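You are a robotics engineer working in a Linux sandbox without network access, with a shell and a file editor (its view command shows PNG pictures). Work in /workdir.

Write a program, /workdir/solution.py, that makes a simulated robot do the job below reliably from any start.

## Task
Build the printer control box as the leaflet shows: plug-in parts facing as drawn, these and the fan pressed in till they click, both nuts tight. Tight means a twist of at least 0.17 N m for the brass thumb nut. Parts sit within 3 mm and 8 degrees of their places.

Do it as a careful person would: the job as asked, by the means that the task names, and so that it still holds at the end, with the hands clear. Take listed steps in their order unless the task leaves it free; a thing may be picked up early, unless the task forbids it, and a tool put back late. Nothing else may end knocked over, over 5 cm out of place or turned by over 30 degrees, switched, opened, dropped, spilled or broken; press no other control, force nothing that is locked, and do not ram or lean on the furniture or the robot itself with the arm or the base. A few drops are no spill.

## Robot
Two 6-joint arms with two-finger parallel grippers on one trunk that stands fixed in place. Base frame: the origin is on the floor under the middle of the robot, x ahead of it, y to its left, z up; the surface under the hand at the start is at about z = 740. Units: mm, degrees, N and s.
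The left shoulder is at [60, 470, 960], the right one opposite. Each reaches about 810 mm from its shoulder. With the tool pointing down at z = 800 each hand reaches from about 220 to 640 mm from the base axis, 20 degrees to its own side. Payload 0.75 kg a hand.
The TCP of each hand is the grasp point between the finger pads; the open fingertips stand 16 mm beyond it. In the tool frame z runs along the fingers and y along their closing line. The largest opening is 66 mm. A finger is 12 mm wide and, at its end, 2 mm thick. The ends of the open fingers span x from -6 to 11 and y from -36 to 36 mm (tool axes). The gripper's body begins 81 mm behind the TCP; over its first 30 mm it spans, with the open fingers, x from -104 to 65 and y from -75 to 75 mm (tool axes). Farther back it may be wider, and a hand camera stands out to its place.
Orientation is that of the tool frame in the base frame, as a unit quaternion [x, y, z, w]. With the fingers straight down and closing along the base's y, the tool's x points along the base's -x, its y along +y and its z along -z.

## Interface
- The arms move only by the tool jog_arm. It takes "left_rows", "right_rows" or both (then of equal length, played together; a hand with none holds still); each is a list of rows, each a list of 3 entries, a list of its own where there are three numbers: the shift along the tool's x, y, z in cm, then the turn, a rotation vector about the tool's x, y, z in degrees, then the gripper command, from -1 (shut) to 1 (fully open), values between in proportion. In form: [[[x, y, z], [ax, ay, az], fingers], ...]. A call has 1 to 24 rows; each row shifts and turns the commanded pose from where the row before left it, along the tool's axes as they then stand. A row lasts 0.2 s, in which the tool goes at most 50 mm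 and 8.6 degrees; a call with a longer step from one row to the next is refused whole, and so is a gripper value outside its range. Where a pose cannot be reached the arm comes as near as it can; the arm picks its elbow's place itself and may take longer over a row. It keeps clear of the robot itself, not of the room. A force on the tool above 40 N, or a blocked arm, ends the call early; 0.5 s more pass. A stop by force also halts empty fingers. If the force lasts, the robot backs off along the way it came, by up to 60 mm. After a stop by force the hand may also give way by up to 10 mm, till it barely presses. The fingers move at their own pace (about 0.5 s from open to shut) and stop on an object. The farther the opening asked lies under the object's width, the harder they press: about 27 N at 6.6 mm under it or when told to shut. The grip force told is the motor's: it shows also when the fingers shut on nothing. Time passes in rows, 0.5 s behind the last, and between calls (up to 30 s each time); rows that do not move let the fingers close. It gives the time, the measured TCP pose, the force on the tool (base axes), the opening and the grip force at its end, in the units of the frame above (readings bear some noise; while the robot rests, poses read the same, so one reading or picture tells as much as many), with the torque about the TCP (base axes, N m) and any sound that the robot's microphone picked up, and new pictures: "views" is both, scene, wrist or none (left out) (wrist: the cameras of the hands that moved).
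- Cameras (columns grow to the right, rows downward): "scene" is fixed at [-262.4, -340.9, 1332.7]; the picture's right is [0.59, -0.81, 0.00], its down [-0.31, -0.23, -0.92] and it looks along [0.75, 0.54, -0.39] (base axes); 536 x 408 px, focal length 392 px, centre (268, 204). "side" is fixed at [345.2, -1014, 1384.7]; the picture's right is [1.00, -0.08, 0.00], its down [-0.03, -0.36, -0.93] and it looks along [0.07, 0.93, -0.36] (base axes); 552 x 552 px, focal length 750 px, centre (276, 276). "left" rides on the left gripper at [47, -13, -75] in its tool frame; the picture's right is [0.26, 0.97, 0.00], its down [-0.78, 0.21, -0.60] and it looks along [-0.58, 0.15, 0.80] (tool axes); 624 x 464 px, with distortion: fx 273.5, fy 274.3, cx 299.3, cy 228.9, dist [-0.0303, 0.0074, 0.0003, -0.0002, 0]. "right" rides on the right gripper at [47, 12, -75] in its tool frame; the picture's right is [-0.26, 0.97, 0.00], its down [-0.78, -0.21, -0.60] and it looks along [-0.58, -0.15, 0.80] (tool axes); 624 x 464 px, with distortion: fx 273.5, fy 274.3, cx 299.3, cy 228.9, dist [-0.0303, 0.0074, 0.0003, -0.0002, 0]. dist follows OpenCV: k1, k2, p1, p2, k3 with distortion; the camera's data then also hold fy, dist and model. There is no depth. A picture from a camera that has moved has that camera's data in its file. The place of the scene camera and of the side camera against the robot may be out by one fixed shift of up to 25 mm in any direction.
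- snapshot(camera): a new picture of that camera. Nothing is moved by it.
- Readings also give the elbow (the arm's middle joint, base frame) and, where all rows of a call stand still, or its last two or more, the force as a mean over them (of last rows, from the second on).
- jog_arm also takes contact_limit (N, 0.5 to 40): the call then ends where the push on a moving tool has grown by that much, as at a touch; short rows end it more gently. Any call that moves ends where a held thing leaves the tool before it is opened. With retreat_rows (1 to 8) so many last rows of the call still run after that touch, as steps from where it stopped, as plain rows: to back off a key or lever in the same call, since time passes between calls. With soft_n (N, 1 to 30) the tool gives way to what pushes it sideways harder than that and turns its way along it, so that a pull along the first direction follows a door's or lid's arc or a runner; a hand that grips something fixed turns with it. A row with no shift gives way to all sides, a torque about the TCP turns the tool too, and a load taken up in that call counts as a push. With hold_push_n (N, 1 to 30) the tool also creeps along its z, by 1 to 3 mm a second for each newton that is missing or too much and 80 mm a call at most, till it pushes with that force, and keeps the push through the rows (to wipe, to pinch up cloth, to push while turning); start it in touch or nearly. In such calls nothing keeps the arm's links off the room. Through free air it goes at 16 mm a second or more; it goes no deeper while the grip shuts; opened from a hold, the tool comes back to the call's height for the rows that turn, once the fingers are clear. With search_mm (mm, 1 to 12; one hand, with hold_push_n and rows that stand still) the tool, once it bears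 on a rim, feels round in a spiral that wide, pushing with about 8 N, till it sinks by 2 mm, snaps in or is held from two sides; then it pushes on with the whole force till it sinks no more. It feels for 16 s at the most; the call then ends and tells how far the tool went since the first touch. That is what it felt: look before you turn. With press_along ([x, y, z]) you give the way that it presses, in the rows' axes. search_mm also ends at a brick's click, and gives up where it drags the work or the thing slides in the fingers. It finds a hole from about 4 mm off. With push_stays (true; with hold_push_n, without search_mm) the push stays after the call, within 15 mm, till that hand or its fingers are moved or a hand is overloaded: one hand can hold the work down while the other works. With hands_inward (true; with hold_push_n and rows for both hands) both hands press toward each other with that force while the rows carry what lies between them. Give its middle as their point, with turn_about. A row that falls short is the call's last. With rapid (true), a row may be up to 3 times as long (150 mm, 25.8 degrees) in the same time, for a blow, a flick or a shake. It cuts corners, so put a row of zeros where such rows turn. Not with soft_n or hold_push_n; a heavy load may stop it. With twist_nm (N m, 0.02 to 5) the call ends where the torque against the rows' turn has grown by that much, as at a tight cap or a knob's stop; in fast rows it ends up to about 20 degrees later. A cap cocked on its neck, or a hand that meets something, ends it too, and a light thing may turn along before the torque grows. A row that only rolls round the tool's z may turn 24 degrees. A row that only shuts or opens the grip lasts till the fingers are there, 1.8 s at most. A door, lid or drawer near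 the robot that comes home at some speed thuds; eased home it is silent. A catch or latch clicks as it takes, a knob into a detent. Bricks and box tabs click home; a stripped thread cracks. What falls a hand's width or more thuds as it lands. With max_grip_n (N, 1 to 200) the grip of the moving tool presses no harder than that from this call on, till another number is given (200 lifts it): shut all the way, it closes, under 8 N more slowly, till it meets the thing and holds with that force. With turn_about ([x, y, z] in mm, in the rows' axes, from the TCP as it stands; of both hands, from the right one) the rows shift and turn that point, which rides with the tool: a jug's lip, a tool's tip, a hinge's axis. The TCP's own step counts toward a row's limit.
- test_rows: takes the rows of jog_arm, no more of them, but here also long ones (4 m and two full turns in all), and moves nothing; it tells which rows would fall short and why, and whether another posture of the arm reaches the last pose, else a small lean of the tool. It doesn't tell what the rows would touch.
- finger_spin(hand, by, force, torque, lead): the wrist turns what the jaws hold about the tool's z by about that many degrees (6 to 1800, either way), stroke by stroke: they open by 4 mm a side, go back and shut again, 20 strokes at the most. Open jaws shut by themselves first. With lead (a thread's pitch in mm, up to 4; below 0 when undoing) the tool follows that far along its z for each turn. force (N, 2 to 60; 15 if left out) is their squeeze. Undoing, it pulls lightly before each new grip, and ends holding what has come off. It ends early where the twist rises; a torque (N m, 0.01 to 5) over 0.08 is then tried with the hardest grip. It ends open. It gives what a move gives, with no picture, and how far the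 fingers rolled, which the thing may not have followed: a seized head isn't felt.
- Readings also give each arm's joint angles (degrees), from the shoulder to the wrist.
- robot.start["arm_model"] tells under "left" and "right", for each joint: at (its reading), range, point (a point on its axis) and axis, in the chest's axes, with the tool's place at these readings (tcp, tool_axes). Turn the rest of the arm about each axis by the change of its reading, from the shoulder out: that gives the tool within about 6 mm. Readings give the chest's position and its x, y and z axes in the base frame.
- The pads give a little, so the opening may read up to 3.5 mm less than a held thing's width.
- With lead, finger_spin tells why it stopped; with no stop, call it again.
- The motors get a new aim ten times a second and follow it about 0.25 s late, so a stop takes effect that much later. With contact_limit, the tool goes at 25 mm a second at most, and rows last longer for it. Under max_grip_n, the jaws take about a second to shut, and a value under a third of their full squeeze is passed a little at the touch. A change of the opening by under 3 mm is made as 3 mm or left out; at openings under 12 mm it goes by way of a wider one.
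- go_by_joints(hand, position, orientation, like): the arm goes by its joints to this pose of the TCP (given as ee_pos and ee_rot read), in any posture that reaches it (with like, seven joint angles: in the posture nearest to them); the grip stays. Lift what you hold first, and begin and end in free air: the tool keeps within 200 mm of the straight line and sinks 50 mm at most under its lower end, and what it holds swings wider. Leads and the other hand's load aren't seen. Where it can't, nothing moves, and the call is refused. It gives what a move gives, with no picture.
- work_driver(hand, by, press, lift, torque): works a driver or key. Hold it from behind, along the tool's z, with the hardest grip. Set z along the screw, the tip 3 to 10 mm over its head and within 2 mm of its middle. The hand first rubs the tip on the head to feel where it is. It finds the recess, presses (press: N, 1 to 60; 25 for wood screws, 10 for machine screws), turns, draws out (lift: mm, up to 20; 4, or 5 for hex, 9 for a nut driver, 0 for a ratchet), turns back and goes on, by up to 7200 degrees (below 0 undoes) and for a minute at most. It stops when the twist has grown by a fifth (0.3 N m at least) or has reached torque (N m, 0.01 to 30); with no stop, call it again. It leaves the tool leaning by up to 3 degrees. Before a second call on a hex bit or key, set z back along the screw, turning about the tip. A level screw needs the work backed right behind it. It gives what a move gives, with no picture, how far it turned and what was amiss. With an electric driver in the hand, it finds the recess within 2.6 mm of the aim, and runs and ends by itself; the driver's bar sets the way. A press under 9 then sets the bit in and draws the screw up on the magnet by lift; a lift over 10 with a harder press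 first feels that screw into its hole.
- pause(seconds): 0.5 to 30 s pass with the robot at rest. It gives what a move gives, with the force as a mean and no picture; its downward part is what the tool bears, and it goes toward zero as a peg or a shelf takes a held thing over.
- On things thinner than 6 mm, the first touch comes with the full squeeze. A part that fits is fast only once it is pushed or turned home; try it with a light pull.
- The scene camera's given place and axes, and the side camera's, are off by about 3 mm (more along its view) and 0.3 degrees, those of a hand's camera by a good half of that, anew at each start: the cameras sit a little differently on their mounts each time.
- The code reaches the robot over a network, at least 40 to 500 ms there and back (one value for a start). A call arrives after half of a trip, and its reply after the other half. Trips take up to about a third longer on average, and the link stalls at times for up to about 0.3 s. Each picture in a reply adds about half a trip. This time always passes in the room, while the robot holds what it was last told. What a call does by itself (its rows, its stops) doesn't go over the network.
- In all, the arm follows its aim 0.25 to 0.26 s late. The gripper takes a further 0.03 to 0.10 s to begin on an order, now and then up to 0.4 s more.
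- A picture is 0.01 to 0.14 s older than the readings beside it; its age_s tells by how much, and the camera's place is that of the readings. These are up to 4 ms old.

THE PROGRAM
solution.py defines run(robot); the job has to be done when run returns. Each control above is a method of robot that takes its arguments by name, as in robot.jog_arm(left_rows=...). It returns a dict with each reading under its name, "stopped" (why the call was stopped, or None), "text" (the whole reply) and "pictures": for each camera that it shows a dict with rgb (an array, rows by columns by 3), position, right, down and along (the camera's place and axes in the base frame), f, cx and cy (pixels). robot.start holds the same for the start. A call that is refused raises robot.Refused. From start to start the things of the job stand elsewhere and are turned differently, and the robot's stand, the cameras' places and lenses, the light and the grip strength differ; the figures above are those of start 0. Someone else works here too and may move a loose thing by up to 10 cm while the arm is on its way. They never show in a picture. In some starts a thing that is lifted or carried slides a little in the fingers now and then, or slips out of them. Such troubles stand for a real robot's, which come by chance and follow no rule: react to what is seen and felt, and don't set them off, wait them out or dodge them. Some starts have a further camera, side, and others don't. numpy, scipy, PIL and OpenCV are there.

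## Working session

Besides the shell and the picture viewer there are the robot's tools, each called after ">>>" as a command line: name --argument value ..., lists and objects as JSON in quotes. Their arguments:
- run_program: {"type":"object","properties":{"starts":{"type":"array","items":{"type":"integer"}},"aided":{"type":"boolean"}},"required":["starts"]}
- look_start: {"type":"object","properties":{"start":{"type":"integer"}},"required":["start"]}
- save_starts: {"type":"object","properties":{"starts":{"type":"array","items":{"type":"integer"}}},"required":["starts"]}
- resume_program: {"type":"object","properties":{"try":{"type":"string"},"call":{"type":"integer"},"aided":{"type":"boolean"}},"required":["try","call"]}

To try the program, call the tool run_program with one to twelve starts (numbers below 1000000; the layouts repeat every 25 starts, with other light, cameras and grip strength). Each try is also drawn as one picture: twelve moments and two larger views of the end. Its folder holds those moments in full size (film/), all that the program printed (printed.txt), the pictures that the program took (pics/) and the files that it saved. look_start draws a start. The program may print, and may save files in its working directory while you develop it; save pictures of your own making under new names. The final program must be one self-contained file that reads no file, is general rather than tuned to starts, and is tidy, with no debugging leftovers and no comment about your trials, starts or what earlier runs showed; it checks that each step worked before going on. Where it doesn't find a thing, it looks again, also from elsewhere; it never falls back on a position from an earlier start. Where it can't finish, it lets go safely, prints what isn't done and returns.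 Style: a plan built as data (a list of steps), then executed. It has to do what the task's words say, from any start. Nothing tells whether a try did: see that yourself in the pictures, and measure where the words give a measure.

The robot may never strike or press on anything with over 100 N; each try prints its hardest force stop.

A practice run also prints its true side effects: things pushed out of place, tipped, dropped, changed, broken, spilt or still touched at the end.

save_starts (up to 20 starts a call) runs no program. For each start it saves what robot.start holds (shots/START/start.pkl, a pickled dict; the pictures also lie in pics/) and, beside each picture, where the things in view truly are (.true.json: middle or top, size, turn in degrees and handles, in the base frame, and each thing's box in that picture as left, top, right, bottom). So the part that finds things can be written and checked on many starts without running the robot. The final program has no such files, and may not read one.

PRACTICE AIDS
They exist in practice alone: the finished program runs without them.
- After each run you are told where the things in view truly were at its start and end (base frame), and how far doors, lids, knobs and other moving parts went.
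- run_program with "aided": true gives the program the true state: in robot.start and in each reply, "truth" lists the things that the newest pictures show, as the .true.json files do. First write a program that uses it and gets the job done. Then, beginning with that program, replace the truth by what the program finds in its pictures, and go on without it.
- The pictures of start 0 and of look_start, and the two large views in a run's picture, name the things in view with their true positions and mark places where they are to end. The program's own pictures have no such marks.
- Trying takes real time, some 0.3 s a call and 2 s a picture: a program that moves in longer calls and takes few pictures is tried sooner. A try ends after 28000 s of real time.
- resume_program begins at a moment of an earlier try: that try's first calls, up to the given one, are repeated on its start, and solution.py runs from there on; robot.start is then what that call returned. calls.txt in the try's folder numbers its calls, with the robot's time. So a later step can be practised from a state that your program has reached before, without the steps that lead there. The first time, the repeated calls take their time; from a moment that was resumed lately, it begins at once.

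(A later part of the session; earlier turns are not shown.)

```bash
cd /workdir && wc -l src/*.py exp/dev.py
```

```text
  130 src/a_geom.py
  314 src/b_vision.py
  101 src/c_models.py
   65 src/d_camera.py
   84 src/e_arm.py
   67 src/f_bench.py
  125 src/g_hand.py
  414 src/h_finder.py
  178 src/i_planner.py
  175 src/j_builder.py
   32 src/k_plan.py
   79 exp/dev.py
 1764 total
```

```bash
cd /workdir && grep -n "STEP 8" runs/011_start5/log.txt; awk '/STEP 8/{f=1} f' runs/011_start5/log.txt | cut -c1-260 | tail -70
```

```text
814:#2116 == STEP 8 plug the radio into socket RADIO
#2116 == STEP 8 plug the radio into socket RADIO
#2116 way radio 0.01 [('left', 3, 0, [396, 107, 751], 0)] 2
#2120 see radio 0.71 0.89 [2.6 1.7 4.1 4.5 0.9 -1.3]
#2124 at 10 [1.5 0.5 3.2 -0.4 -0.1 0.1]
#2126 see radio 0.64 0.89 [0.6 -0.3 0.5 -0.1 -0.6 -0.5]
#2129 at 0 [0.8 1.8 1.5 -0.2 -0.3 -0.1]
#2130 grip 20.60 20.10
#2133 in hand 0.73 0.86 [-1.9 0.2 -0.2 -0.4 -5.1 -0.5] 20.10
#2136 in hand 0.43 0.96 [1.9 -0.7 1.1 1.4 5.1 0.2] 20.10
#2136 box main board 0.67 0.91 [0.5 0.4 0.6 0.5 -0.1 -0.2] [0.1 0.1 0.2 0.2 0.3 0.1]
#2141 in hand 0.57 0.91 [2.7 -0.2 0.3 0.5 6.3 -0.3] 19.70
#2141 box main board 0.61 0.89 [0.2 -0.6 0.1 0. 0.2 0.1] [0.1 0.1 0.2 0.1 0.2 0.1]
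#2141 miss [-5.5 -0.4 2.7 -0.8 6.7 -0.1]
#2146 in hand 0.50 0.90 [-0.7 -1.6 2.2 2.7 0.8 1. ] 19.70
#2146 box main board 0.57 0.91 [-2.2 1. -0. -0. -0. 0.6] [0.1 0.1 0.2 0.1 0.2 0.1]
#2146 miss [-4.6 -2. 4.6 -2.7 1. 1.7]
#2151 in hand 0.52 0.89 [0.2 -0.9 0.3 1.6 0.9 0.8] 19.70
#2151 box main board 0.61 0.91 [-0.8 -1. -0.1 -0. -0.1 0.4] [0.1 0.1 0.2 0.1 0.2 0.1]
#2151 miss [-4.5 -3. 4. -1.8 1.2 1.5]
#2156 in hand 0.57 0.91 [0.2 -0.4 -0.3 0.6 0.2 0.4] 19.70
#2156 box main board 0.62 0.91 [-1.2 -0.2 -0. -0. 0.1 0.6] [0.1 0.1 0.2 0.1 0.2 0.1]
#2156 miss [-4.6 -3.3 3.7 -1. 0.4 1. ]
#2157 lowered [-2.2 1.3 -4.8 -0. 0.8 0. ] [6.4, -2.2, 4.2]
#2159 in hand 0.54 0.81 [2.7 -0.4 0.2 0.4 6.9 0.7] 19.70
#2159 box main board 0.59 0.91 [0.1 -0.2 -0.1 -0. -0.1 -0. ] [0.1 0.1 0.2 0.1 0.2 0.1]
#2159 left [-5.1 0.7 -4.4 -0.9 7.6 -0. ]
#2160 !! ['the left tool went since the first touch: [1.8, 1.1, -4.8]']
#2160 pushed [-3.9 0.7 -0.2 1.4 2.3 -1.6] [8.8, 3.1, 12.2] False
#2162 in hand 0.60 0.78 [-8.7 -0.4 1. 0.9 -16.6 0.5] 19.70
#2162 box main board 0.60 0.93 [-2.9 1.1 0.2 -0. -0. 1. ] [0.1 0.1 0.2 0.2 0.2 0.1]
#2162 left [-2.8 2.3 0.3 1.3 -7.2 1.9]
#2164 risen [6.3 -0.6 -29.6 1.1 1.1 -1.3]
#2165 == STEP 9 plug the red fuse into socket 10A
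#2165 real 2638.83 cpu 213.13
```

```bash
cd /workdir && cat src/a_geom.py src/c_models.py src/e_arm.py src/f_bench.py
```

```text
"""Builds the printer control box with two soft arms, steered by the hand cameras.

Lengths are in mm, angles in degrees, and poses are 4 x 4 matrices.
"""
import copy
import functools
import itertools
from collections import namedtuple

import cv2
import numpy as np
from scipy.spatial import ConvexHull
from scipy.spatial.transform import Rotation

# ---------------------------------------------------------------- geometry

UP = np.array([0.0, 0.0, 1.0])


def pose(position=(0, 0, 0), rotation=None):
    T = np.eye(4)
    T[:3, 3] = position
    if rotation is not None:
        T[:3, :3] = rotation
    return T


def shift(x=0.0, y=0.0, z=0.0):
    return pose((x, y, z))


def turn(x=0.0, y=0.0, z=0.0):
    """The pose that is turned by this rotation vector."""
    return pose(rotation=cv2.Rodrigues(np.radians([x, y, z]))[0])


def rotvec(T):
    return Rotation.from_matrix(T[:3, :3]).as_rotvec(degrees=True)


def inverse(T):
    return pose(-T[:3, :3].T @ T[:3, 3], T[:3, :3].T)


def carry(T, points):
    """Points given in the frame T, in the frame that T is given in."""
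    return np.asarray(points, float) @ T[:3, :3].T + T[:3, 3]


def nudge(T, twist):
    """T shifted by twist[:3] and turned about its own origin by twist[3:], in the outer axes."""
    return pose(T[:3, 3] + twist[:3], (turn(*twist[3:]) @ T)[:3, :3])


def gap(A, B):
    """The twist that nudges A to B."""
    return np.r_[B[:3, 3] - A[:3, 3], rotvec(B[:3, :3] @ A[:3, :3].T)]


def unit(v):
    return v / np.maximum(np.linalg.norm(v, axis=-1, keepdims=True), 1e-9)


def norm(v):
    return np.linalg.norm(v, axis=-1)


def angle(u, v):
    return np.degrees(np.arccos(np.clip(unit(u) @ unit(v), -1, 1)))


def heading(v):
    return np.degrees(np.arctan2(v[1], v[0]))


def wrap(degrees):
    return (degrees + 180) % 360 - 180


# ---------------------------------------------------------------- kinematics

ELBOW_OFFSET, UPPER_ARM, FOREARM, HAND = 59.55, 300.0, 300.0, 199.7
DOWN = turn(y=180)


class Chain:
    """One arm: waist, shoulder, elbow, forearm roll, wrist pitch, wrist roll."""

    def __init__(self, shoulder, sense):
        self.shoulder, self.sense = shoulder, sense

    def frames(self, q):
        """The frame of each joint, and last that of the tool."""
        s = self.sense
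        links = [pose(self.shoulder) @ turn(z=s * q[0]), turn(y=q[1]),
                 shift(ELBOW_OFFSET, 0, UPPER_ARM) @ turn(y=q[2]),
                 shift(z=FOREARM) @ turn(z=s * q[3]), turn(y=q[4]), turn(z=s * q[5]), shift(z=HAND)]
        return list(itertools.accumulate(links, np.matmul))

    def forward(self, q):
        return self.frames(q)[-1]

    def jacobian(self, q, point=(0, 0, 0)):
        """Shift (mm) of a point of the tool and turn (degrees) for one degree of each joint."""
        frames = self.frames(q)
        axes = np.array([F[:3, 1] if j in (1, 2, 4) else self.sense * F[:3, 2]
                         for j, F in enumerate(frames[:6])])
        levers = carry(frames[-1], point) - np.array([F[:3, 3] for F in frames[:6]])
        return np.c_[np.radians(np.cross(axes, levers)), axes].T

    def solve(self, T):
        """Joint angles for one pose or a stack of poses, elbow up and wrist bent down."""
        R = T[..., :3, :3]
        wrist = T[..., :3, 3] - HAND * R[..., 2] - self.shoulder
        upper, crook = np.hypot(ELBOW_OFFSET, UPPER_ARM), np.arctan2(ELBOW_OFFSET, UPPER_ARM)
        waist = np.arctan2(wrist[..., 1], wrist[..., 0])
        bend = np.arccos(np.clip((norm(wrist) ** 2 - upper ** 2 - FOREARM ** 2)
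                                 / (2 * upper * FOREARM), -1, 1))
        lift = (np.arctan2(norm(wrist[..., :2]), wrist[..., 2])
                - np.arctan2(FOREARM * np.sin(bend), upper + FOREARM * np.cos(bend)))
        cw, sw = np.cos(waist)[..., None], np.sin(waist)[..., None]
        cf, sf = np.cos(lift + bend)[..., None], np.sin(lift + bend)[..., None]
        outward = cw * R[..., 0, :] + sw * R[..., 1, :]
        x = cf * outward - sf * R[..., 2, :]
        y = cw * R[..., 1, :] - sw * R[..., 0, :]
        z = sf * outward + cf * R[..., 2, :]
        s = self.sense
        return np.degrees(np.stack([
            s * waist, lift - crook, bend + crook, s * np.arctan2(y[..., 2], x[..., 2]),
            np.arccos(np.clip(z[..., 2], -1, 1)), s * np.arctan2(z[..., 1], -z[..., 0])], axis=-1))


# ---------------------------------------------------------------- the things of the job
# Each thing has its origin in the middle of its underside (the main board: of its upper face),
# x to the right as drawn in the leaflet, y to the back and z up.

PEGS = [(-64, 44), (64, 14), (-64, -44), (64, -44)]
POSTS = [(-83, 0), (83, 0)]
SOCKET_DEPTH = 6.0
SOCKETS = {  # colour, x, y, pocket along x, pocket along y
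    "X": ("black", -42, 32, 8.6, 18.6), "Y": ("black", -14, 32, 8.6, 18.6),
    "Z": ("black", 14, 32, 8.6, 18.6), "E": ("black", 42, 32, 8.6, 18.6),
    "RADIO": ("black", -45, 0, 18.6, 5.0),
    "10A": ("red", -48, -32, 4.4, 15.6), "15A": ("blue", -24, -32, 4.4, 15.6),
    "POWER": ("green", 8, -34, 19.6, 8.6), "HEAT": ("orange", 42, -34, 10.6, 8.6),
}


def board_solids():
    solids = [box("circuit", 140, 100, (-1.6, 0)), box("grey", 26, 14, (0, 20)), box("black", (30, 44), 14, (0, 1)),
              box("grey", (-70, -58), (-24, -12), (0, 7))]
    solids += [prism("grey", 57, y, (0, 9), 3.4) for y in (-8.5, -20.5)]
    solids += [prism("black", x, y, (0, 0.05), 2.75, 8) for x, y in PEGS]
    for colour, x, y, length, width in SOCKETS.values():
        solids += frame(colour, x, y, (0, SOCKET_DEPTH), length, width, 2)
    return solids


def case_solids():
    solids = [box("black", 184, 109, (0, 4))] + frame("black", 0, 0, (0, 14), 184, 109, 3)
    for x, y in POSTS:
        solids += [prism("black", x, y, (4, 44), 6), prism("grey", x, y, (44, 55), 3), prism("grey", x, y, (55, 58), 1.5, 6)]
    for x, y in PEGS:
        solids += [prism("brass", x, y, (4, 10), 4.5, 6), prism("grey", x, y, (10, 15.5), 2, 6)]
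    return solids


def hood_solids():
    solids = [box("grey", 190, 115, (0, 33)), prism("black", 0, 0, (33, 33.05), 17.5, 16)]
    solids += frame("grey", 0, 0, (33, 42), 40.6, 40.6, 3)
    return solids + [prism("black", x, y, (33, 33.05), 3.7) for x, y in POSTS]


def module_board_solids():
    solids = [box("fibre", 250, 200, (0, 8))] + [box("grey", (x - 2, x + 2), (0, 80), (8, 16)) for x in (-45, 45)]
    for k, pocket in enumerate([(9.5, 19.5)] * 4 + [(5, 16.5)] * 2 + [(19.5, 6)]):
        solids += frame("grey", 33.5 * k - 99, -61, (8, 12.5), *pocket, 2)
    return solids


def hood_board_solids():
    return ([box("fibre", 250, 200, (0, 8))] + [prism("grey", x, -66, (8, 14), 2.5, 6) for x in (58, 104)]
            + frame("grey", -95, -66, (8, 14), 20.5, 9.5, 2) + frame("grey", -51, -66, (8, 14), 11.5, 9.5, 2))


def fuse_solids(colour):
    blades = [box("steel", 3.9, sorted((s * 1.9, s * 7)), (0.5, 7.8)) for s in (-1, 1)]
    return [box(colour, 3.8, 14.6, (0, 7.8)), box(colour, 5, 18.7, (7.8, 18.7))] + blades


def plug_solids(colour, length, poles):
    solids = [box(colour, length - 1.7, 8, (0, 7.6)), box(colour, length, 11.8, (7.6, 20.5))]
    for x in 5.08 * (np.arange(poles) - (poles - 1) / 2):
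        solids += [prism("grey", x, 0, (20.5, 20.6), 1.8, 8), box("black", (x - 1.7, x + 1.7), (-6, -5.9), (11, 16))]
    return solids


def fan_solids():
    dots = [prism("grey", x, y, (20, 20.1), 2, 8) for x in (-16, 16) for y in (-16, 16)]
    return [box("black", 40, 40, (0, 20)), prism("grey", 0, 0, (20, 20.1), 7.1, 16)] + dots


SHAPES = {
    "module board": Shape(module_board_solids(), 3.0),
    "hood board": Shape(hood_board_solids(), 3.0),
    "case": Shape(case_solids(), 2.0),
    "main board": Shape(board_solids(), 2.0),
    "hood": Shape(hood_solids(), 2.0),
    "driver": Shape([box("black", 7.8, 17.8, (0.2, 9.2)), box("purple", 15, 20.6, (9.2, 10.8)),
                     box("blue", 14, (-4, 10), (10.8, 21))]),
    "radio": Shape([box("black", 18, 4.4, (0, 8)), box("black", 20.6, 1.7, (8, 28)),
                    box("steel", 13.6, (-3.4, -0.85), (9.5, 20))]),
    "red fuse": Shape(fuse_solids("red")),
    "blue fuse": Shape(fuse_solids("blue")),
    "green plug": Shape(plug_solids("green", 20.8, 4)),
    "orange plug": Shape(plug_solids("orange", 11.8, 2)),
    "nut": Shape([prism("brass", 0, 0, (0, 4), 7), prism("brass", 0, 0, (4, 14), 12),
                  prism("black", 0, 0, (-0.05, 14.05), 3.25)]),
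    "fan": Shape(fan_solids(), 1.5),
}

# A finger in the tool's frame, y counted from its gripping face.
FINGER_TIP = np.array([3.9, 0.0, 16.6])
FINGER_EDGES = [((-1, 0.05, 16.6), (8.8, 0.1, 16.6), 8), ((-1, 0.05, 16.6), (-21.4, 5.7, -40), 16),
                ((8.8, 2.1, 16.6), (14.1, 13.9, -10), 16)]
FINGER_HULLS = [
    np.array([(-1, 0, 16.6), (8.8, 0, 16.6), (-1, 2.1, 16.6), (8.8, 2.1, 16.6),
              (-21.4, 5.7, -40), (-21.4, 27, -40), (20, 5.7, -40), (20, 27, -40)]),
    np.array([(16.7 + 10 * np.cos(a), y, -48 + 10 * np.sin(a)) for a in np.arange(12) * np.pi / 6 for y in (5, 28)]),
    box("black", (-22, 23), (5.7, 28), (-66, -40))[1],
]


# ---------------------------------------------------------------- the arms

# How far a joint's command must lead it before it moves: for friction, for friction under load and for
# sag, the last two for each metre of the hand's lever about the joint.
FRICTION = np.array([0.17, 0.38, 0.12, 0.2, 0.3, 0.19])
LOAD_FRICTION = np.array([0, 1.6, 1.37, 0, 0, 0])
SAG = np.array([0, 2.93, 1.0, 4.0, 0, 0])
JOINTS = [0, 1, 3, 4, 5, 6]


class Arm:
    """One arm. `reading` and `command` are the motors' angles; poses going in and out are true ones."""

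    def __init__(self, robot, name):
        self.robot, self.name = robot, name
        shoulder = np.add(robot.start["chest position"], robot.start["arm_model"][name]["point"][1])
        self.chain = Chain(np.round(shoulder), -1 if name == "left" else 1)
        self.offsets = np.zeros(6)
        self.clicked = False
        self.take(robot.start)
        self.command, self.jaws = self.reading, self.opening

    def take(self, reply):
        self.reply = reply
        self.clicked |= "click" in reply["text"]
        self.opening = reply[self.name + "_opening"]
        coarse = np.array(reply[self.name + "_joint angles"])[JOINTS]
        miss = reply[self.name + "_ee_pos"] - self.chain.forward(coarse)[:3, 3]
        self.reading = coarse + np.linalg.pinv(self.chain.jacobian(coarse)[:3]) @ miss

    @property
    def joints(self):
        return self.reading + self.offsets

    @property
    def tool(self):
        return self.chain.forward(self.joints)

    def anchor(self, T):
        """Goes to a pose near by in free air with an absolute command, so that the command is known again."""
        self.command = self.chain.solve(T) - self.offsets
        goal = self.chain.forward(self.command)
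        self.take(self.robot.go_by_joints(hand=self.name, position=goal[:3, 3].tolist(),
                                          orientation=Rotation.from_matrix(goal[:3, :3]).as_quat().tolist(),
                                          like=self.reply[self.name + "_joint angles"]))

    def play(self, commands, **options):
        """Sends the motors through these angles in rows short enough to be accepted."""
        rows, here = [], self.chain.forward(self.command)
        for command in commands:
            change = command - self.command
            speeds = [self.chain.jacobian(q) @ change for q in np.linspace(self.command, command, 4)]
            count = int(max(max(norm(v[:3]) / 42, norm(v[3:]) / 8) for v in speeds)) + 1
            for q in np.linspace(self.command, command, count + 1)[1:]:
                step = inverse(here) @ self.chain.forward(q)
                rows.append([(step[:3, 3] / 10).tolist(), rotvec(step).tolist(), min(2 * self.jaws / FULL_OPENING - 1, 1)])
                here = here @ step
            self.command = command
        for first in range(0, len(rows), 24):
            self.take(self.robot.jog_arm(**{self.name + "_rows": rows[first:first + 24]}, **options))
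            if self.reply["stopped"]:
                self.command = self.reading
                return False
        return True

    def lead(self, q, change):
        levers = -np.degrees(self.chain.jacobian(q, (0, 0, -110))[2]) / 1000
        return np.clip(change / 0.1, -1, 1) * (FRICTION + LOAD_FRICTION * np.abs(levers)) - SAG * levers

    def follow(self, path, **options):
        """Moves through these true joint angles; where a joint turns about, its slack is taken up first."""
        commands = [self.command]
        for before, q in zip([self.joints] + path, path):
            taut = before - self.offsets + self.lead(before, q - before)
            if np.abs(taut - commands[-1]).max() > 0.7:
                commands.append(taut)
            commands.append(q - self.offsets + self.lead(q, q - before))
        return self.play(commands[1:], **options)

    def set_jaws(self, opening):
        self.jaws = opening
        self.play([self.command])


# ---------------------------------------------------------------- what stands on the bench

BENCH = 740.0
FAR = 45.0


class Trouble(Exception):
    """A step did not work this time."""


class Thing:
    def __init__(self, kind, T, shape=None):
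        self.kind, self.T, self.shape = kind, T, shape or SHAPES[kind]
        self.seat = None
        self.failures = 0

    @property
    def middle(self):
        return carry(self.T, self.shape.middle)

    @property
    def bottom(self):
        return carry(self.T, self.shape.corners)[:, 2].min()


def obstacle(corners):
    return Thing("obstacle", pose(), Shape([("black", np.asarray(corners, float))], 20.0))


class Bench:
    """The things as they were last seen. A part that is built in has a seat: its pose in the case."""

    def __init__(self):
        self.things = []
        self.obstacles = [obstacle(box("black", (-200, 165), 1400, (0, 850))[1])]
        self.front = 0.0

    def all(self, *kinds):
        return [thing for thing in self.things if thing.kind in kinds]

    def one(self, kind):
        return self.all(kind)[0]

    def others(self, *without):
        return [thing for thing in self.things if thing not in without]

    def box(self):
        """The case and all that is built into it."""
        return [thing for thing in self.things if thing.seat is not None]

    def move_box(self, T):
        for thing in self.box():
            thing.T = T @ thing.seat

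    def room(self, points, without=(), floor=BENCH):
        """How far each point is from the nearest thing, up to FAR."""
        room = np.minimum(points[:, 2] - floor, FAR)
        for thing in self.others(*without) + self.obstacles:
            room = np.minimum(room, thing.shape.distance((points - thing.T[:3, 3]) @ thing.T[:3, :3], FAR))
        return room

    def level(self, point):
        """The height of the bench, or of the board that lies on it, under a point."""
        boards = self.all("module board", "hood board")
        return BENCH + 8 * any((np.abs(carry(inverse(board.T), point)) < board.shape.half)[:2].all() for board in boards)
```

```bash
cd /workdir && cat src/g_hand.py src/i_planner.py
```

```text
# ---------------------------------------------------------------- moving and looking with one hand

JOINT_RANGE = np.array([[-100, -70, 25, -120, 16, -168], [100, 66, 165, 120, 121, 168]])
GRIPPER_BLOCKS = [((-22, 22), (-75, 75), (-100, -66)), ((44, 62), (-22, 22), (-92, -74)),
                  ((-104, -50), (-22, 22), (-135, -103)), ((-45, 28), (-35, 35), (-190, -100))]
Shot = namedtuple("Shot", "hand image reading opening")


@functools.lru_cache(maxsize=None)
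def hand_points(opening):
    """Points all over the fingers and the gripper, and the room that each of them needs."""
    points, needs = [], []
    for z in (16.6, 14.5, 12, 9, 6, 2, -2, -7, -12, -18, -25, -32, -40, -50, -60):
        low, high, inner, outer = (np.interp(z, (-40, 16.6), ends) for ends in ((-22, -1), (23, 8.8), (5.7, 0), (27, 2.1)))
        for x, y, side in itertools.product(np.linspace(low, high, 6), np.linspace(inner, outer, 3), (-1, 1)):
            points.append((x, side * (y + opening / 2), z))
            needs.append(0.07 * (16.6 - z))
    for spans in GRIPPER_BLOCKS:
        block = list(itertools.product(*(np.linspace(a, b, int((b - a) / 19) + 2) for a, b in spans)))
        points += block
        needs += [8.0] * len(block)
    return np.array(points), np.array(needs)


def in_range(q):
    return ((q >= JOINT_RANGE[0]) & (q <= JOINT_RANGE[1])).all(-1)


class Hand(Arm):
    """An arm with its camera, which keeps itself and what it holds clear of the things on the bench."""

    def __init__(self, robot, name, bench):
        super().__init__(robot, name)
        self.bench = bench
        self.camera = Camera(robot.start["pictures"][name], self.tool)
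        self.held = self.grip = None
        self.home = shift(290, 0.95 * self.chain.shoulder[1], BENCH + 220) @ DOWN

    def shoot(self):
        self.take(self.robot.pause(seconds=0.5))
        rgb = self.robot.snapshot(camera=self.name)["pictures"][self.name]["rgb"]
        return Shot(self, self.camera.lens.straighten(rgb), self.reading, self.opening)

    def view(self, shot):
        camera = self.camera
        return View(camera.lens, shot.image * camera.gain, self.chain.forward(shot.reading + self.offsets) @ camera.mount,
                    camera.hidden(shot.opening))

    def reaches(self, T):
        return in_range(self.chain.solve(T))

    def leeway(self, T):
        """The least spare room round the hand and its load with the tool at T."""
        points, needs = hand_points(round(max(self.opening, self.jaws)))
        if self.held:
            load = carry(self.grip, self.held.shape.points[::5])
            points, needs = np.r_[points, load], np.r_[needs, np.zeros(len(load))]
        return (self.bench.room(carry(T, points), [self.held]) - needs).min()

    def route(self, T):
        """Joint angles that lead to T, over the lowest arch that gains room as it leaves its two ends."""
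        ends = [(end, self.leeway(end)) for end in (self.tool, T)]
        for lift in (0, 20, 45, 80, 130, 190):
            level = max(self.tool[2, 3], T[2, 3]) + lift - 20
            path = [np.clip(self.chain.solve(shift(z=level - end[2, 3]) @ end), *JOINT_RANGE)
                    for end, _ in ends if lift and level > end[2, 3] + 5] + [self.chain.solve(T)]
            between = [self.chain.forward(q) for a, b in zip([self.joints] + path, path)
                       for q in np.linspace(a, b, int(np.abs((b - a) / (2, 2, 3, 5, 5, 12)).max()) + 3)[1:-1]]
            if all(self.leeway(here) + 2 >= min(28, *(room + 0.25 * norm(here[:3, 3] - end[:3, 3]) for end, room in ends))
                   for here in between):
                break
        return path

    def move(self, T):
        if not self.follow(self.route(T)):
            raise Trouble("the %s arm was stopped on its way" % self.name)

    def line(self, T, **options):
        """Moves the tool straight to T."""
        twist = gap(self.tool, T)
        shares = np.linspace(0, 1, int(norm(twist[:3]) / 12) + 2)[1:]
        return self.follow([self.chain.solve(nudge(self.tool, share * twist)) for share in shares], **options)

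    def reach(self, T, tolerance=1.0):
        """Moves straight to T and corrects what the joints fell short of."""
        for _ in range(3):
            self.line(T)
            if norm(gap(self.tool, T)[:3]) < tolerance:
                return True
        return False

    def push(self, force, rows=6, **options):
        """Presses straight down. The robot moves the command itself meanwhile, so anchor afterwards."""
        self.play([self.command] * rows, hold_push_n=force, press_along=(-self.tool[2, :3]).tolist(), **options)
        self.command = self.reading

    def park(self):
        if norm(gap(self.tool, self.home)) > 25:
            self.move(self.home)

    def viewpoints(self, point, distance):
        """The tool poses in reach that show the point from this distance, and the directions they see it from."""
        outward = heading(point - self.chain.shoulder)
        leans = np.array([turn(z=outward) @ turn(y=-lean) @ turn(x=side)
                          for lean in (-15, 0, 15, 30, 45) for side in (-30, -15, 0, 15, 30)])
        aims = carry(self.camera.mount, distance * unit(np.array([(0, -0.45, 1), (0, -0.12, 1)])))
        rolls = np.array([turn(z=roll) @ DOWN @ pose(-aim) for roll in range(0, 360, 20) for aim in aims])
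        poses = (pose(point) @ leans[:, None] @ rolls).reshape(-1, 4, 4)
        poses = poses[self.reaches(poses)]
        return poses, unit((poses @ self.camera.mount)[:, :3, 3] - point)

    def travel(self, poses):
        """A measure of the way to each pose, about in seconds."""
        return np.abs((self.chain.solve(poses) - self.joints) / (25, 25, 30, 40, 40, 40)).max(-1)

    def shoot_from(self, poses, costs):
        """Takes a picture from the cheapest of these poses that has room."""
        self.jaws = FULL_OPENING
        for T in poses[np.argsort(costs)]:
            if self.leeway(T) > 20:
                self.move(T)
                return self.shoot()
        raise Trouble("there is no free place to look from")


# ---------------------------------------------------------------- choosing grasps

PINCH = np.array([3.9, 0.0, 12.0])
STEEPEST_LEAN = 55.0
HOVER = 28.0

# Where each thing can be pinched: heading of the closing line, the point between the fingers, width, and a cost.
PINCHES = {
    "case": [(90, (0, -56, 10), 3, 0)],
    "main board": [(90, (0, 0, 10), 14, 0), (0, (0, 0, 10), 26, 0.3)],
    "hood": [(0, (0, 0, 39), 46.6, 0), (90, (0, 0, 39), 46.6, 0)],
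    "driver": [(90, (0, 0, 11.8), 20.6, 0), (0, (0, 1, 11.8), 15, 0.3)],
    "radio": [(0, (0, 0, 20), 20.6, 0), (90, (0, 0, 28), 1.7, 2)],
    "red fuse": [(90, (0, 0, 14), 19, 0), (0, (0, 0, 14), 5, 0.5)],
    "blue fuse": [(90, (0, 0, 14), 19, 0), (0, (0, 0, 14), 5, 0.5)],
    "green plug": [(90, (0, 0, 14.5), 12, 0), (0, (0, 0, 14.5), 21, 0)],
    "orange plug": [(90, (0, 0, 14.5), 12, 0), (0, (0, 0, 14.5), 12, 0)],
    "nut": [(closing, (0, 0, 8), 23.6, 0) for closing in range(15, 180, 30)],
    "fan": [(0, (0, 0, 16), 40, 0), (90, (0, 0, 16), 40, 0)],
}
# How a part may be set down on its way, as indices into SIDES_DOWN, each with a cost.
RESTS = {
    "driver": {0: 0, 3: 0.5, 5: 0.5, 4: 1, 2: 2}, "radio": {0: 5, 2: 1, 4: 1},
    "red fuse": {0: 7, 3: 0.5, 5: 0.5}, "blue fuse": {0: 7, 3: 0.5, 5: 0.5},
    "green plug": {0: 0, 2: 0.5, 4: 0.5}, "orange plug": {0: 0, 2: 0.5, 3: 0.5, 4: 0.5, 5: 0.5},
    "nut": {0: 0, 2: 3, 3: 3, 4: 3, 5: 3}, "fan": {0: 0, 2: 1, 3: 1, 4: 1, 5: 1},
}
Way = namedtuple("Way", "hand number grasp opening width goal final")


@functools.lru_cache(maxsize=None)
def grasps(kind):
    """Tool poses in a thing's frame, with the width that each grips and its cost."""
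    pinch = PINCH * (kind != "nut", 1, 1)
    table = [(pose(point) @ turn(z=closing - 90) @ turn(y=lean) @ DOWN @ turn(z=side) @ pose(-pinch), width, cost)
             for closing, point, width, cost in PINCHES[kind] for lean in np.arange(-180, 180, 7.5) for side in (0, 180)]
    return [np.array(column) for column in zip(*table)]


def lean_of(tools):
    return angle(tools[..., :3, 2], -UP)


def way_out(tool):
    """The direction nearest to upward in which open fingers slide off what lies between them."""
    return unit(UP - tool[:3, 1] * tool[2, 1])


def posture_costs(hand, tools):
    """What it costs to work with the tool at each of these poses; infinite where the arm cannot."""
    q, lean = hand.chain.solve(tools), lean_of(tools)
    spare = np.minimum(q - JOINT_RANGE[0], JOINT_RANGE[1] - q).min(-1)
    corners = np.concatenate([box("black", *spans)[1] for spans in GRIPPER_BLOCKS])
    lowest = (tools[..., 2, :3] @ corners.T).min(-1) + tools[..., 2, 3]
    possible = (spare > 2) & (lean < STEEPEST_LEAN) & (lowest > BENCH + 4) & hand.reaches(shift(z=HOVER + 10) @ tools)
    return np.where(possible, (lean / 45) ** 2 + 0.15 * np.maximum(10 - spare, 0), np.inf)


def seating_costs(hand, kind, tools):
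    """A part is best built in with the tool upright and the camera above it; a nut only so."""
    sight = angle(tools[..., :3, :3] @ (hand.camera.mount[:3, 3] - PINCH), UP)
    costs = (lean_of(tools) / 30) ** 2 + np.maximum(sight - 40, 0) / 10
    return np.where(lean_of(tools) < (4 if kind == "nut" else 90), costs, np.inf)


class Planner:
    """Chooses the hand and the grasp that take a thing to its goal, at once or by way of a rest."""

    def __init__(self, bench, hands):
        self.bench, self.hands = bench, hands

    def room(self, thing, T, tool, opening):
        """The least spare room round the hand at this pose, with the thing at T."""
        points, needs = hand_points(round(opening))
        points = carry(tool, points)
        room = np.minimum(self.bench.room(points, [thing]), thing.shape.distance(carry(inverse(T), points), FAR) + 1)
        return (room - needs).min()

    def fit_in(self, thing, T, grasp, width):
        """How the fingers get round a thing at T: cost, the grasp raised off the ground, and the opening."""
        tool, options = T @ grasp, [(np.inf, grasp, width)]
        out = way_out(tool)
        lowest_tip = carry(tool, [(-1, 0, 16.6), (8.8, 0, 16.6)]) @ out
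        depth = (carry(T, thing.shape.corners) @ out).max() - lowest_tip.min()
        for play, cost in ((11, 0), (6, 1)):
            for rise in np.arange(0, min(depth - 3, 7), 0.75):
                if self.room(thing, T, pose(rise * out) @ tool, width + play) > 0:
                    room = min(self.room(thing, T, pose((rise + up) * out) @ tool, width + play) for up in (3.5, 12))
                    if room > 0:
                        options.append((cost + max(3 - room, 0) + 0.1 * rise,
                                        inverse(T) @ pose(rise * out) @ tool, width + play))
                    break
            if options[-1][0] < 1:
                break
        return min(options, key=lambda option: option[0])

    def free_spots(self, thing, near, keep_off=None):
        """Level places with room all round, on the bench or on a flat top, that lie near these points."""
        cells, spots, rooms = GROUND[::3, ::3].reshape(-1, 2), [], []
        tops = [(board, 8) for board in self.bench.all("module board", "hood board")]
        tops += [(hood, 33) for hood in self.bench.all("hood") if hood.seat is not None]
        radius = thing.shape.half.max() + 4
        ring = prism("black", 0, 0, [0], 1)[1]
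        for top, height in [(None, 0)] + tops:
            if top:
                inside = (np.abs((cells - top.T[:2, 3]) @ top.T[:2, :2]) < top.shape.half[:2] - radius).all(-1)
            else:
                inside = cells[:, 0] > self.bench.front + 35
            points = np.c_[cells, np.full(len(cells), top.T[2, 3] + height if top else BENCH)][inside]
            points = points[np.min([norm(points - point) for point in near], axis=0) < 260]
            clear = [self.bench.room((points[:, None] + reach * ring + 3 * UP).reshape(-1, 3), [thing]).reshape(-1, 12).min(1) > 1
                     for reach in radius * np.array([0.4, 0.8, 1.2, 1.6, 2.0, 2.4])]
            spots.append(points)
            rooms.append(np.cumprod(clear, axis=0).sum(0))
        spots, rooms = np.concatenate(spots), np.concatenate(rooms)
        usable = (rooms >= 3) & (keep_off.shape.distance(spots, FAR) > radius + 10 if keep_off else True)
        spots, rooms, chosen = spots[usable], rooms[usable], []
        stretches = [np.maximum(norm(spots[:, :2] - hand.chain.shoulder[:2]) - 560, 0) for hand in self.hands]
        for point, stretch in itertools.product(near, stretches + [np.maximum(*stretches)]):
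            chosen.append(np.argmin(norm(spots - point) + 3 * stretch - 30 * rooms))
        return spots[sorted(set(chosen))]

    def rests(self, thing, spots):
        """Poses in which a part can be set down at these places, and the cost of each."""
        rests, costs = [], []
        for spot, (side, cost), yaw in itertools.product(spots, RESTS.get(thing.kind, {}).items(), range(0, 360, 30)):
            T = turn(z=yaw) @ SIDES_DOWN[side] @ pose(-thing.shape.middle)
            rests.append(pose(spot - UP * carry(T, thing.shape.corners)[:, 2].min()) @ T)
            costs.append(1.5 + cost + norm(spot - thing.middle) / 400)
        return rests, np.array(costs)

    def let_go_cost(self, thing, T, grasp, width):
        low, high = (self.room(thing, T, shift(z=up) @ T @ grasp, width + 5) for up in (0.5, 4))
        return max(3 - high, 0) if low > 0 else np.inf

    def way(self, thing, goals, seated=True):
        """The first move of the cheapest chain that takes a thing to one of the goals, by way of rests if need be.

        Stops are the thing's pose, the goals and the rests. A grasp's room at a stop is worked out
        only once the cheapest chain passes there.
        """
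        poses, widths, own_costs = grasps(thing.kind)
        rests, stays = self.rests(thing, self.free_spots(thing, [thing.middle, goals[0][:3, 3]]))
        stops = np.array([thing.T, *goals, *rests])
        ends, stays = slice(1, len(goals) + 1), np.r_[np.inf, np.zeros(len(goals)), stays]
        costs = np.array([posture_costs(hand, stops[:, None] @ poses) for hand in self.hands]) + own_costs / 2
        costs[:, 0] += thing.failures
        if seated:
            costs[:, ends] += [seating_costs(hand, thing.kind, stops[ends, None] @ poses) for hand in self.hands]
        checked = {}
        while True:
            values, onward = np.full(len(stops), np.inf), []
            for _ in range(4):
                values[ends] = 0
                onward.append(stays + values)
                totals = costs + (costs + onward[-1][:, None]).min(1, keepdims=True)
                values = totals.min((0, 2))
            if values[0] == np.inf:
                raise Trouble("no hand can get a grip on the %s" % thing.kind)
            chain, here = [], 0
            while not 0 < here <= len(goals):
                arrivals = costs + onward.pop()[:, None]
                h, k = np.unravel_index((costs[:, here] + arrivals.min(1)).argmin(), costs[:, here].shape)
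                chain.append((h, k, here, arrivals[h, :, k].argmin()))
                here = chain[-1][3]
            unchecked = {(stop, k) for _, k, *both in chain for stop in both} - set(checked)
            if not unchecked:
                h, k, _, stop = chain[0]
                log('way', thing.kind, values[0], [(self.hands[h].name, int(lean_of(stops[a] @ poses[k])), int(lean_of(stops[b] @ poses[k])), stops[b, :3, 3].astype(int).tolist(), int(angle(stops[b, :3, 2], UP))) for h, k, a, b in chain], len(checked))  # dev
                return Way(self.hands[h], k, *checked[0, k][1:], widths[k], stops[stop], stop <= len(goals))
            for stop, k in unchecked:
                if seated and 0 < stop <= len(goals):
                    checked[stop, k] = [self.let_go_cost(thing, stops[stop], poses[k], widths[k])]
                else:
                    checked[stop, k] = self.fit_in(thing, stops[stop], poses[k], widths[k])
                costs[:, stop, k] += checked[stop, k][0]
```

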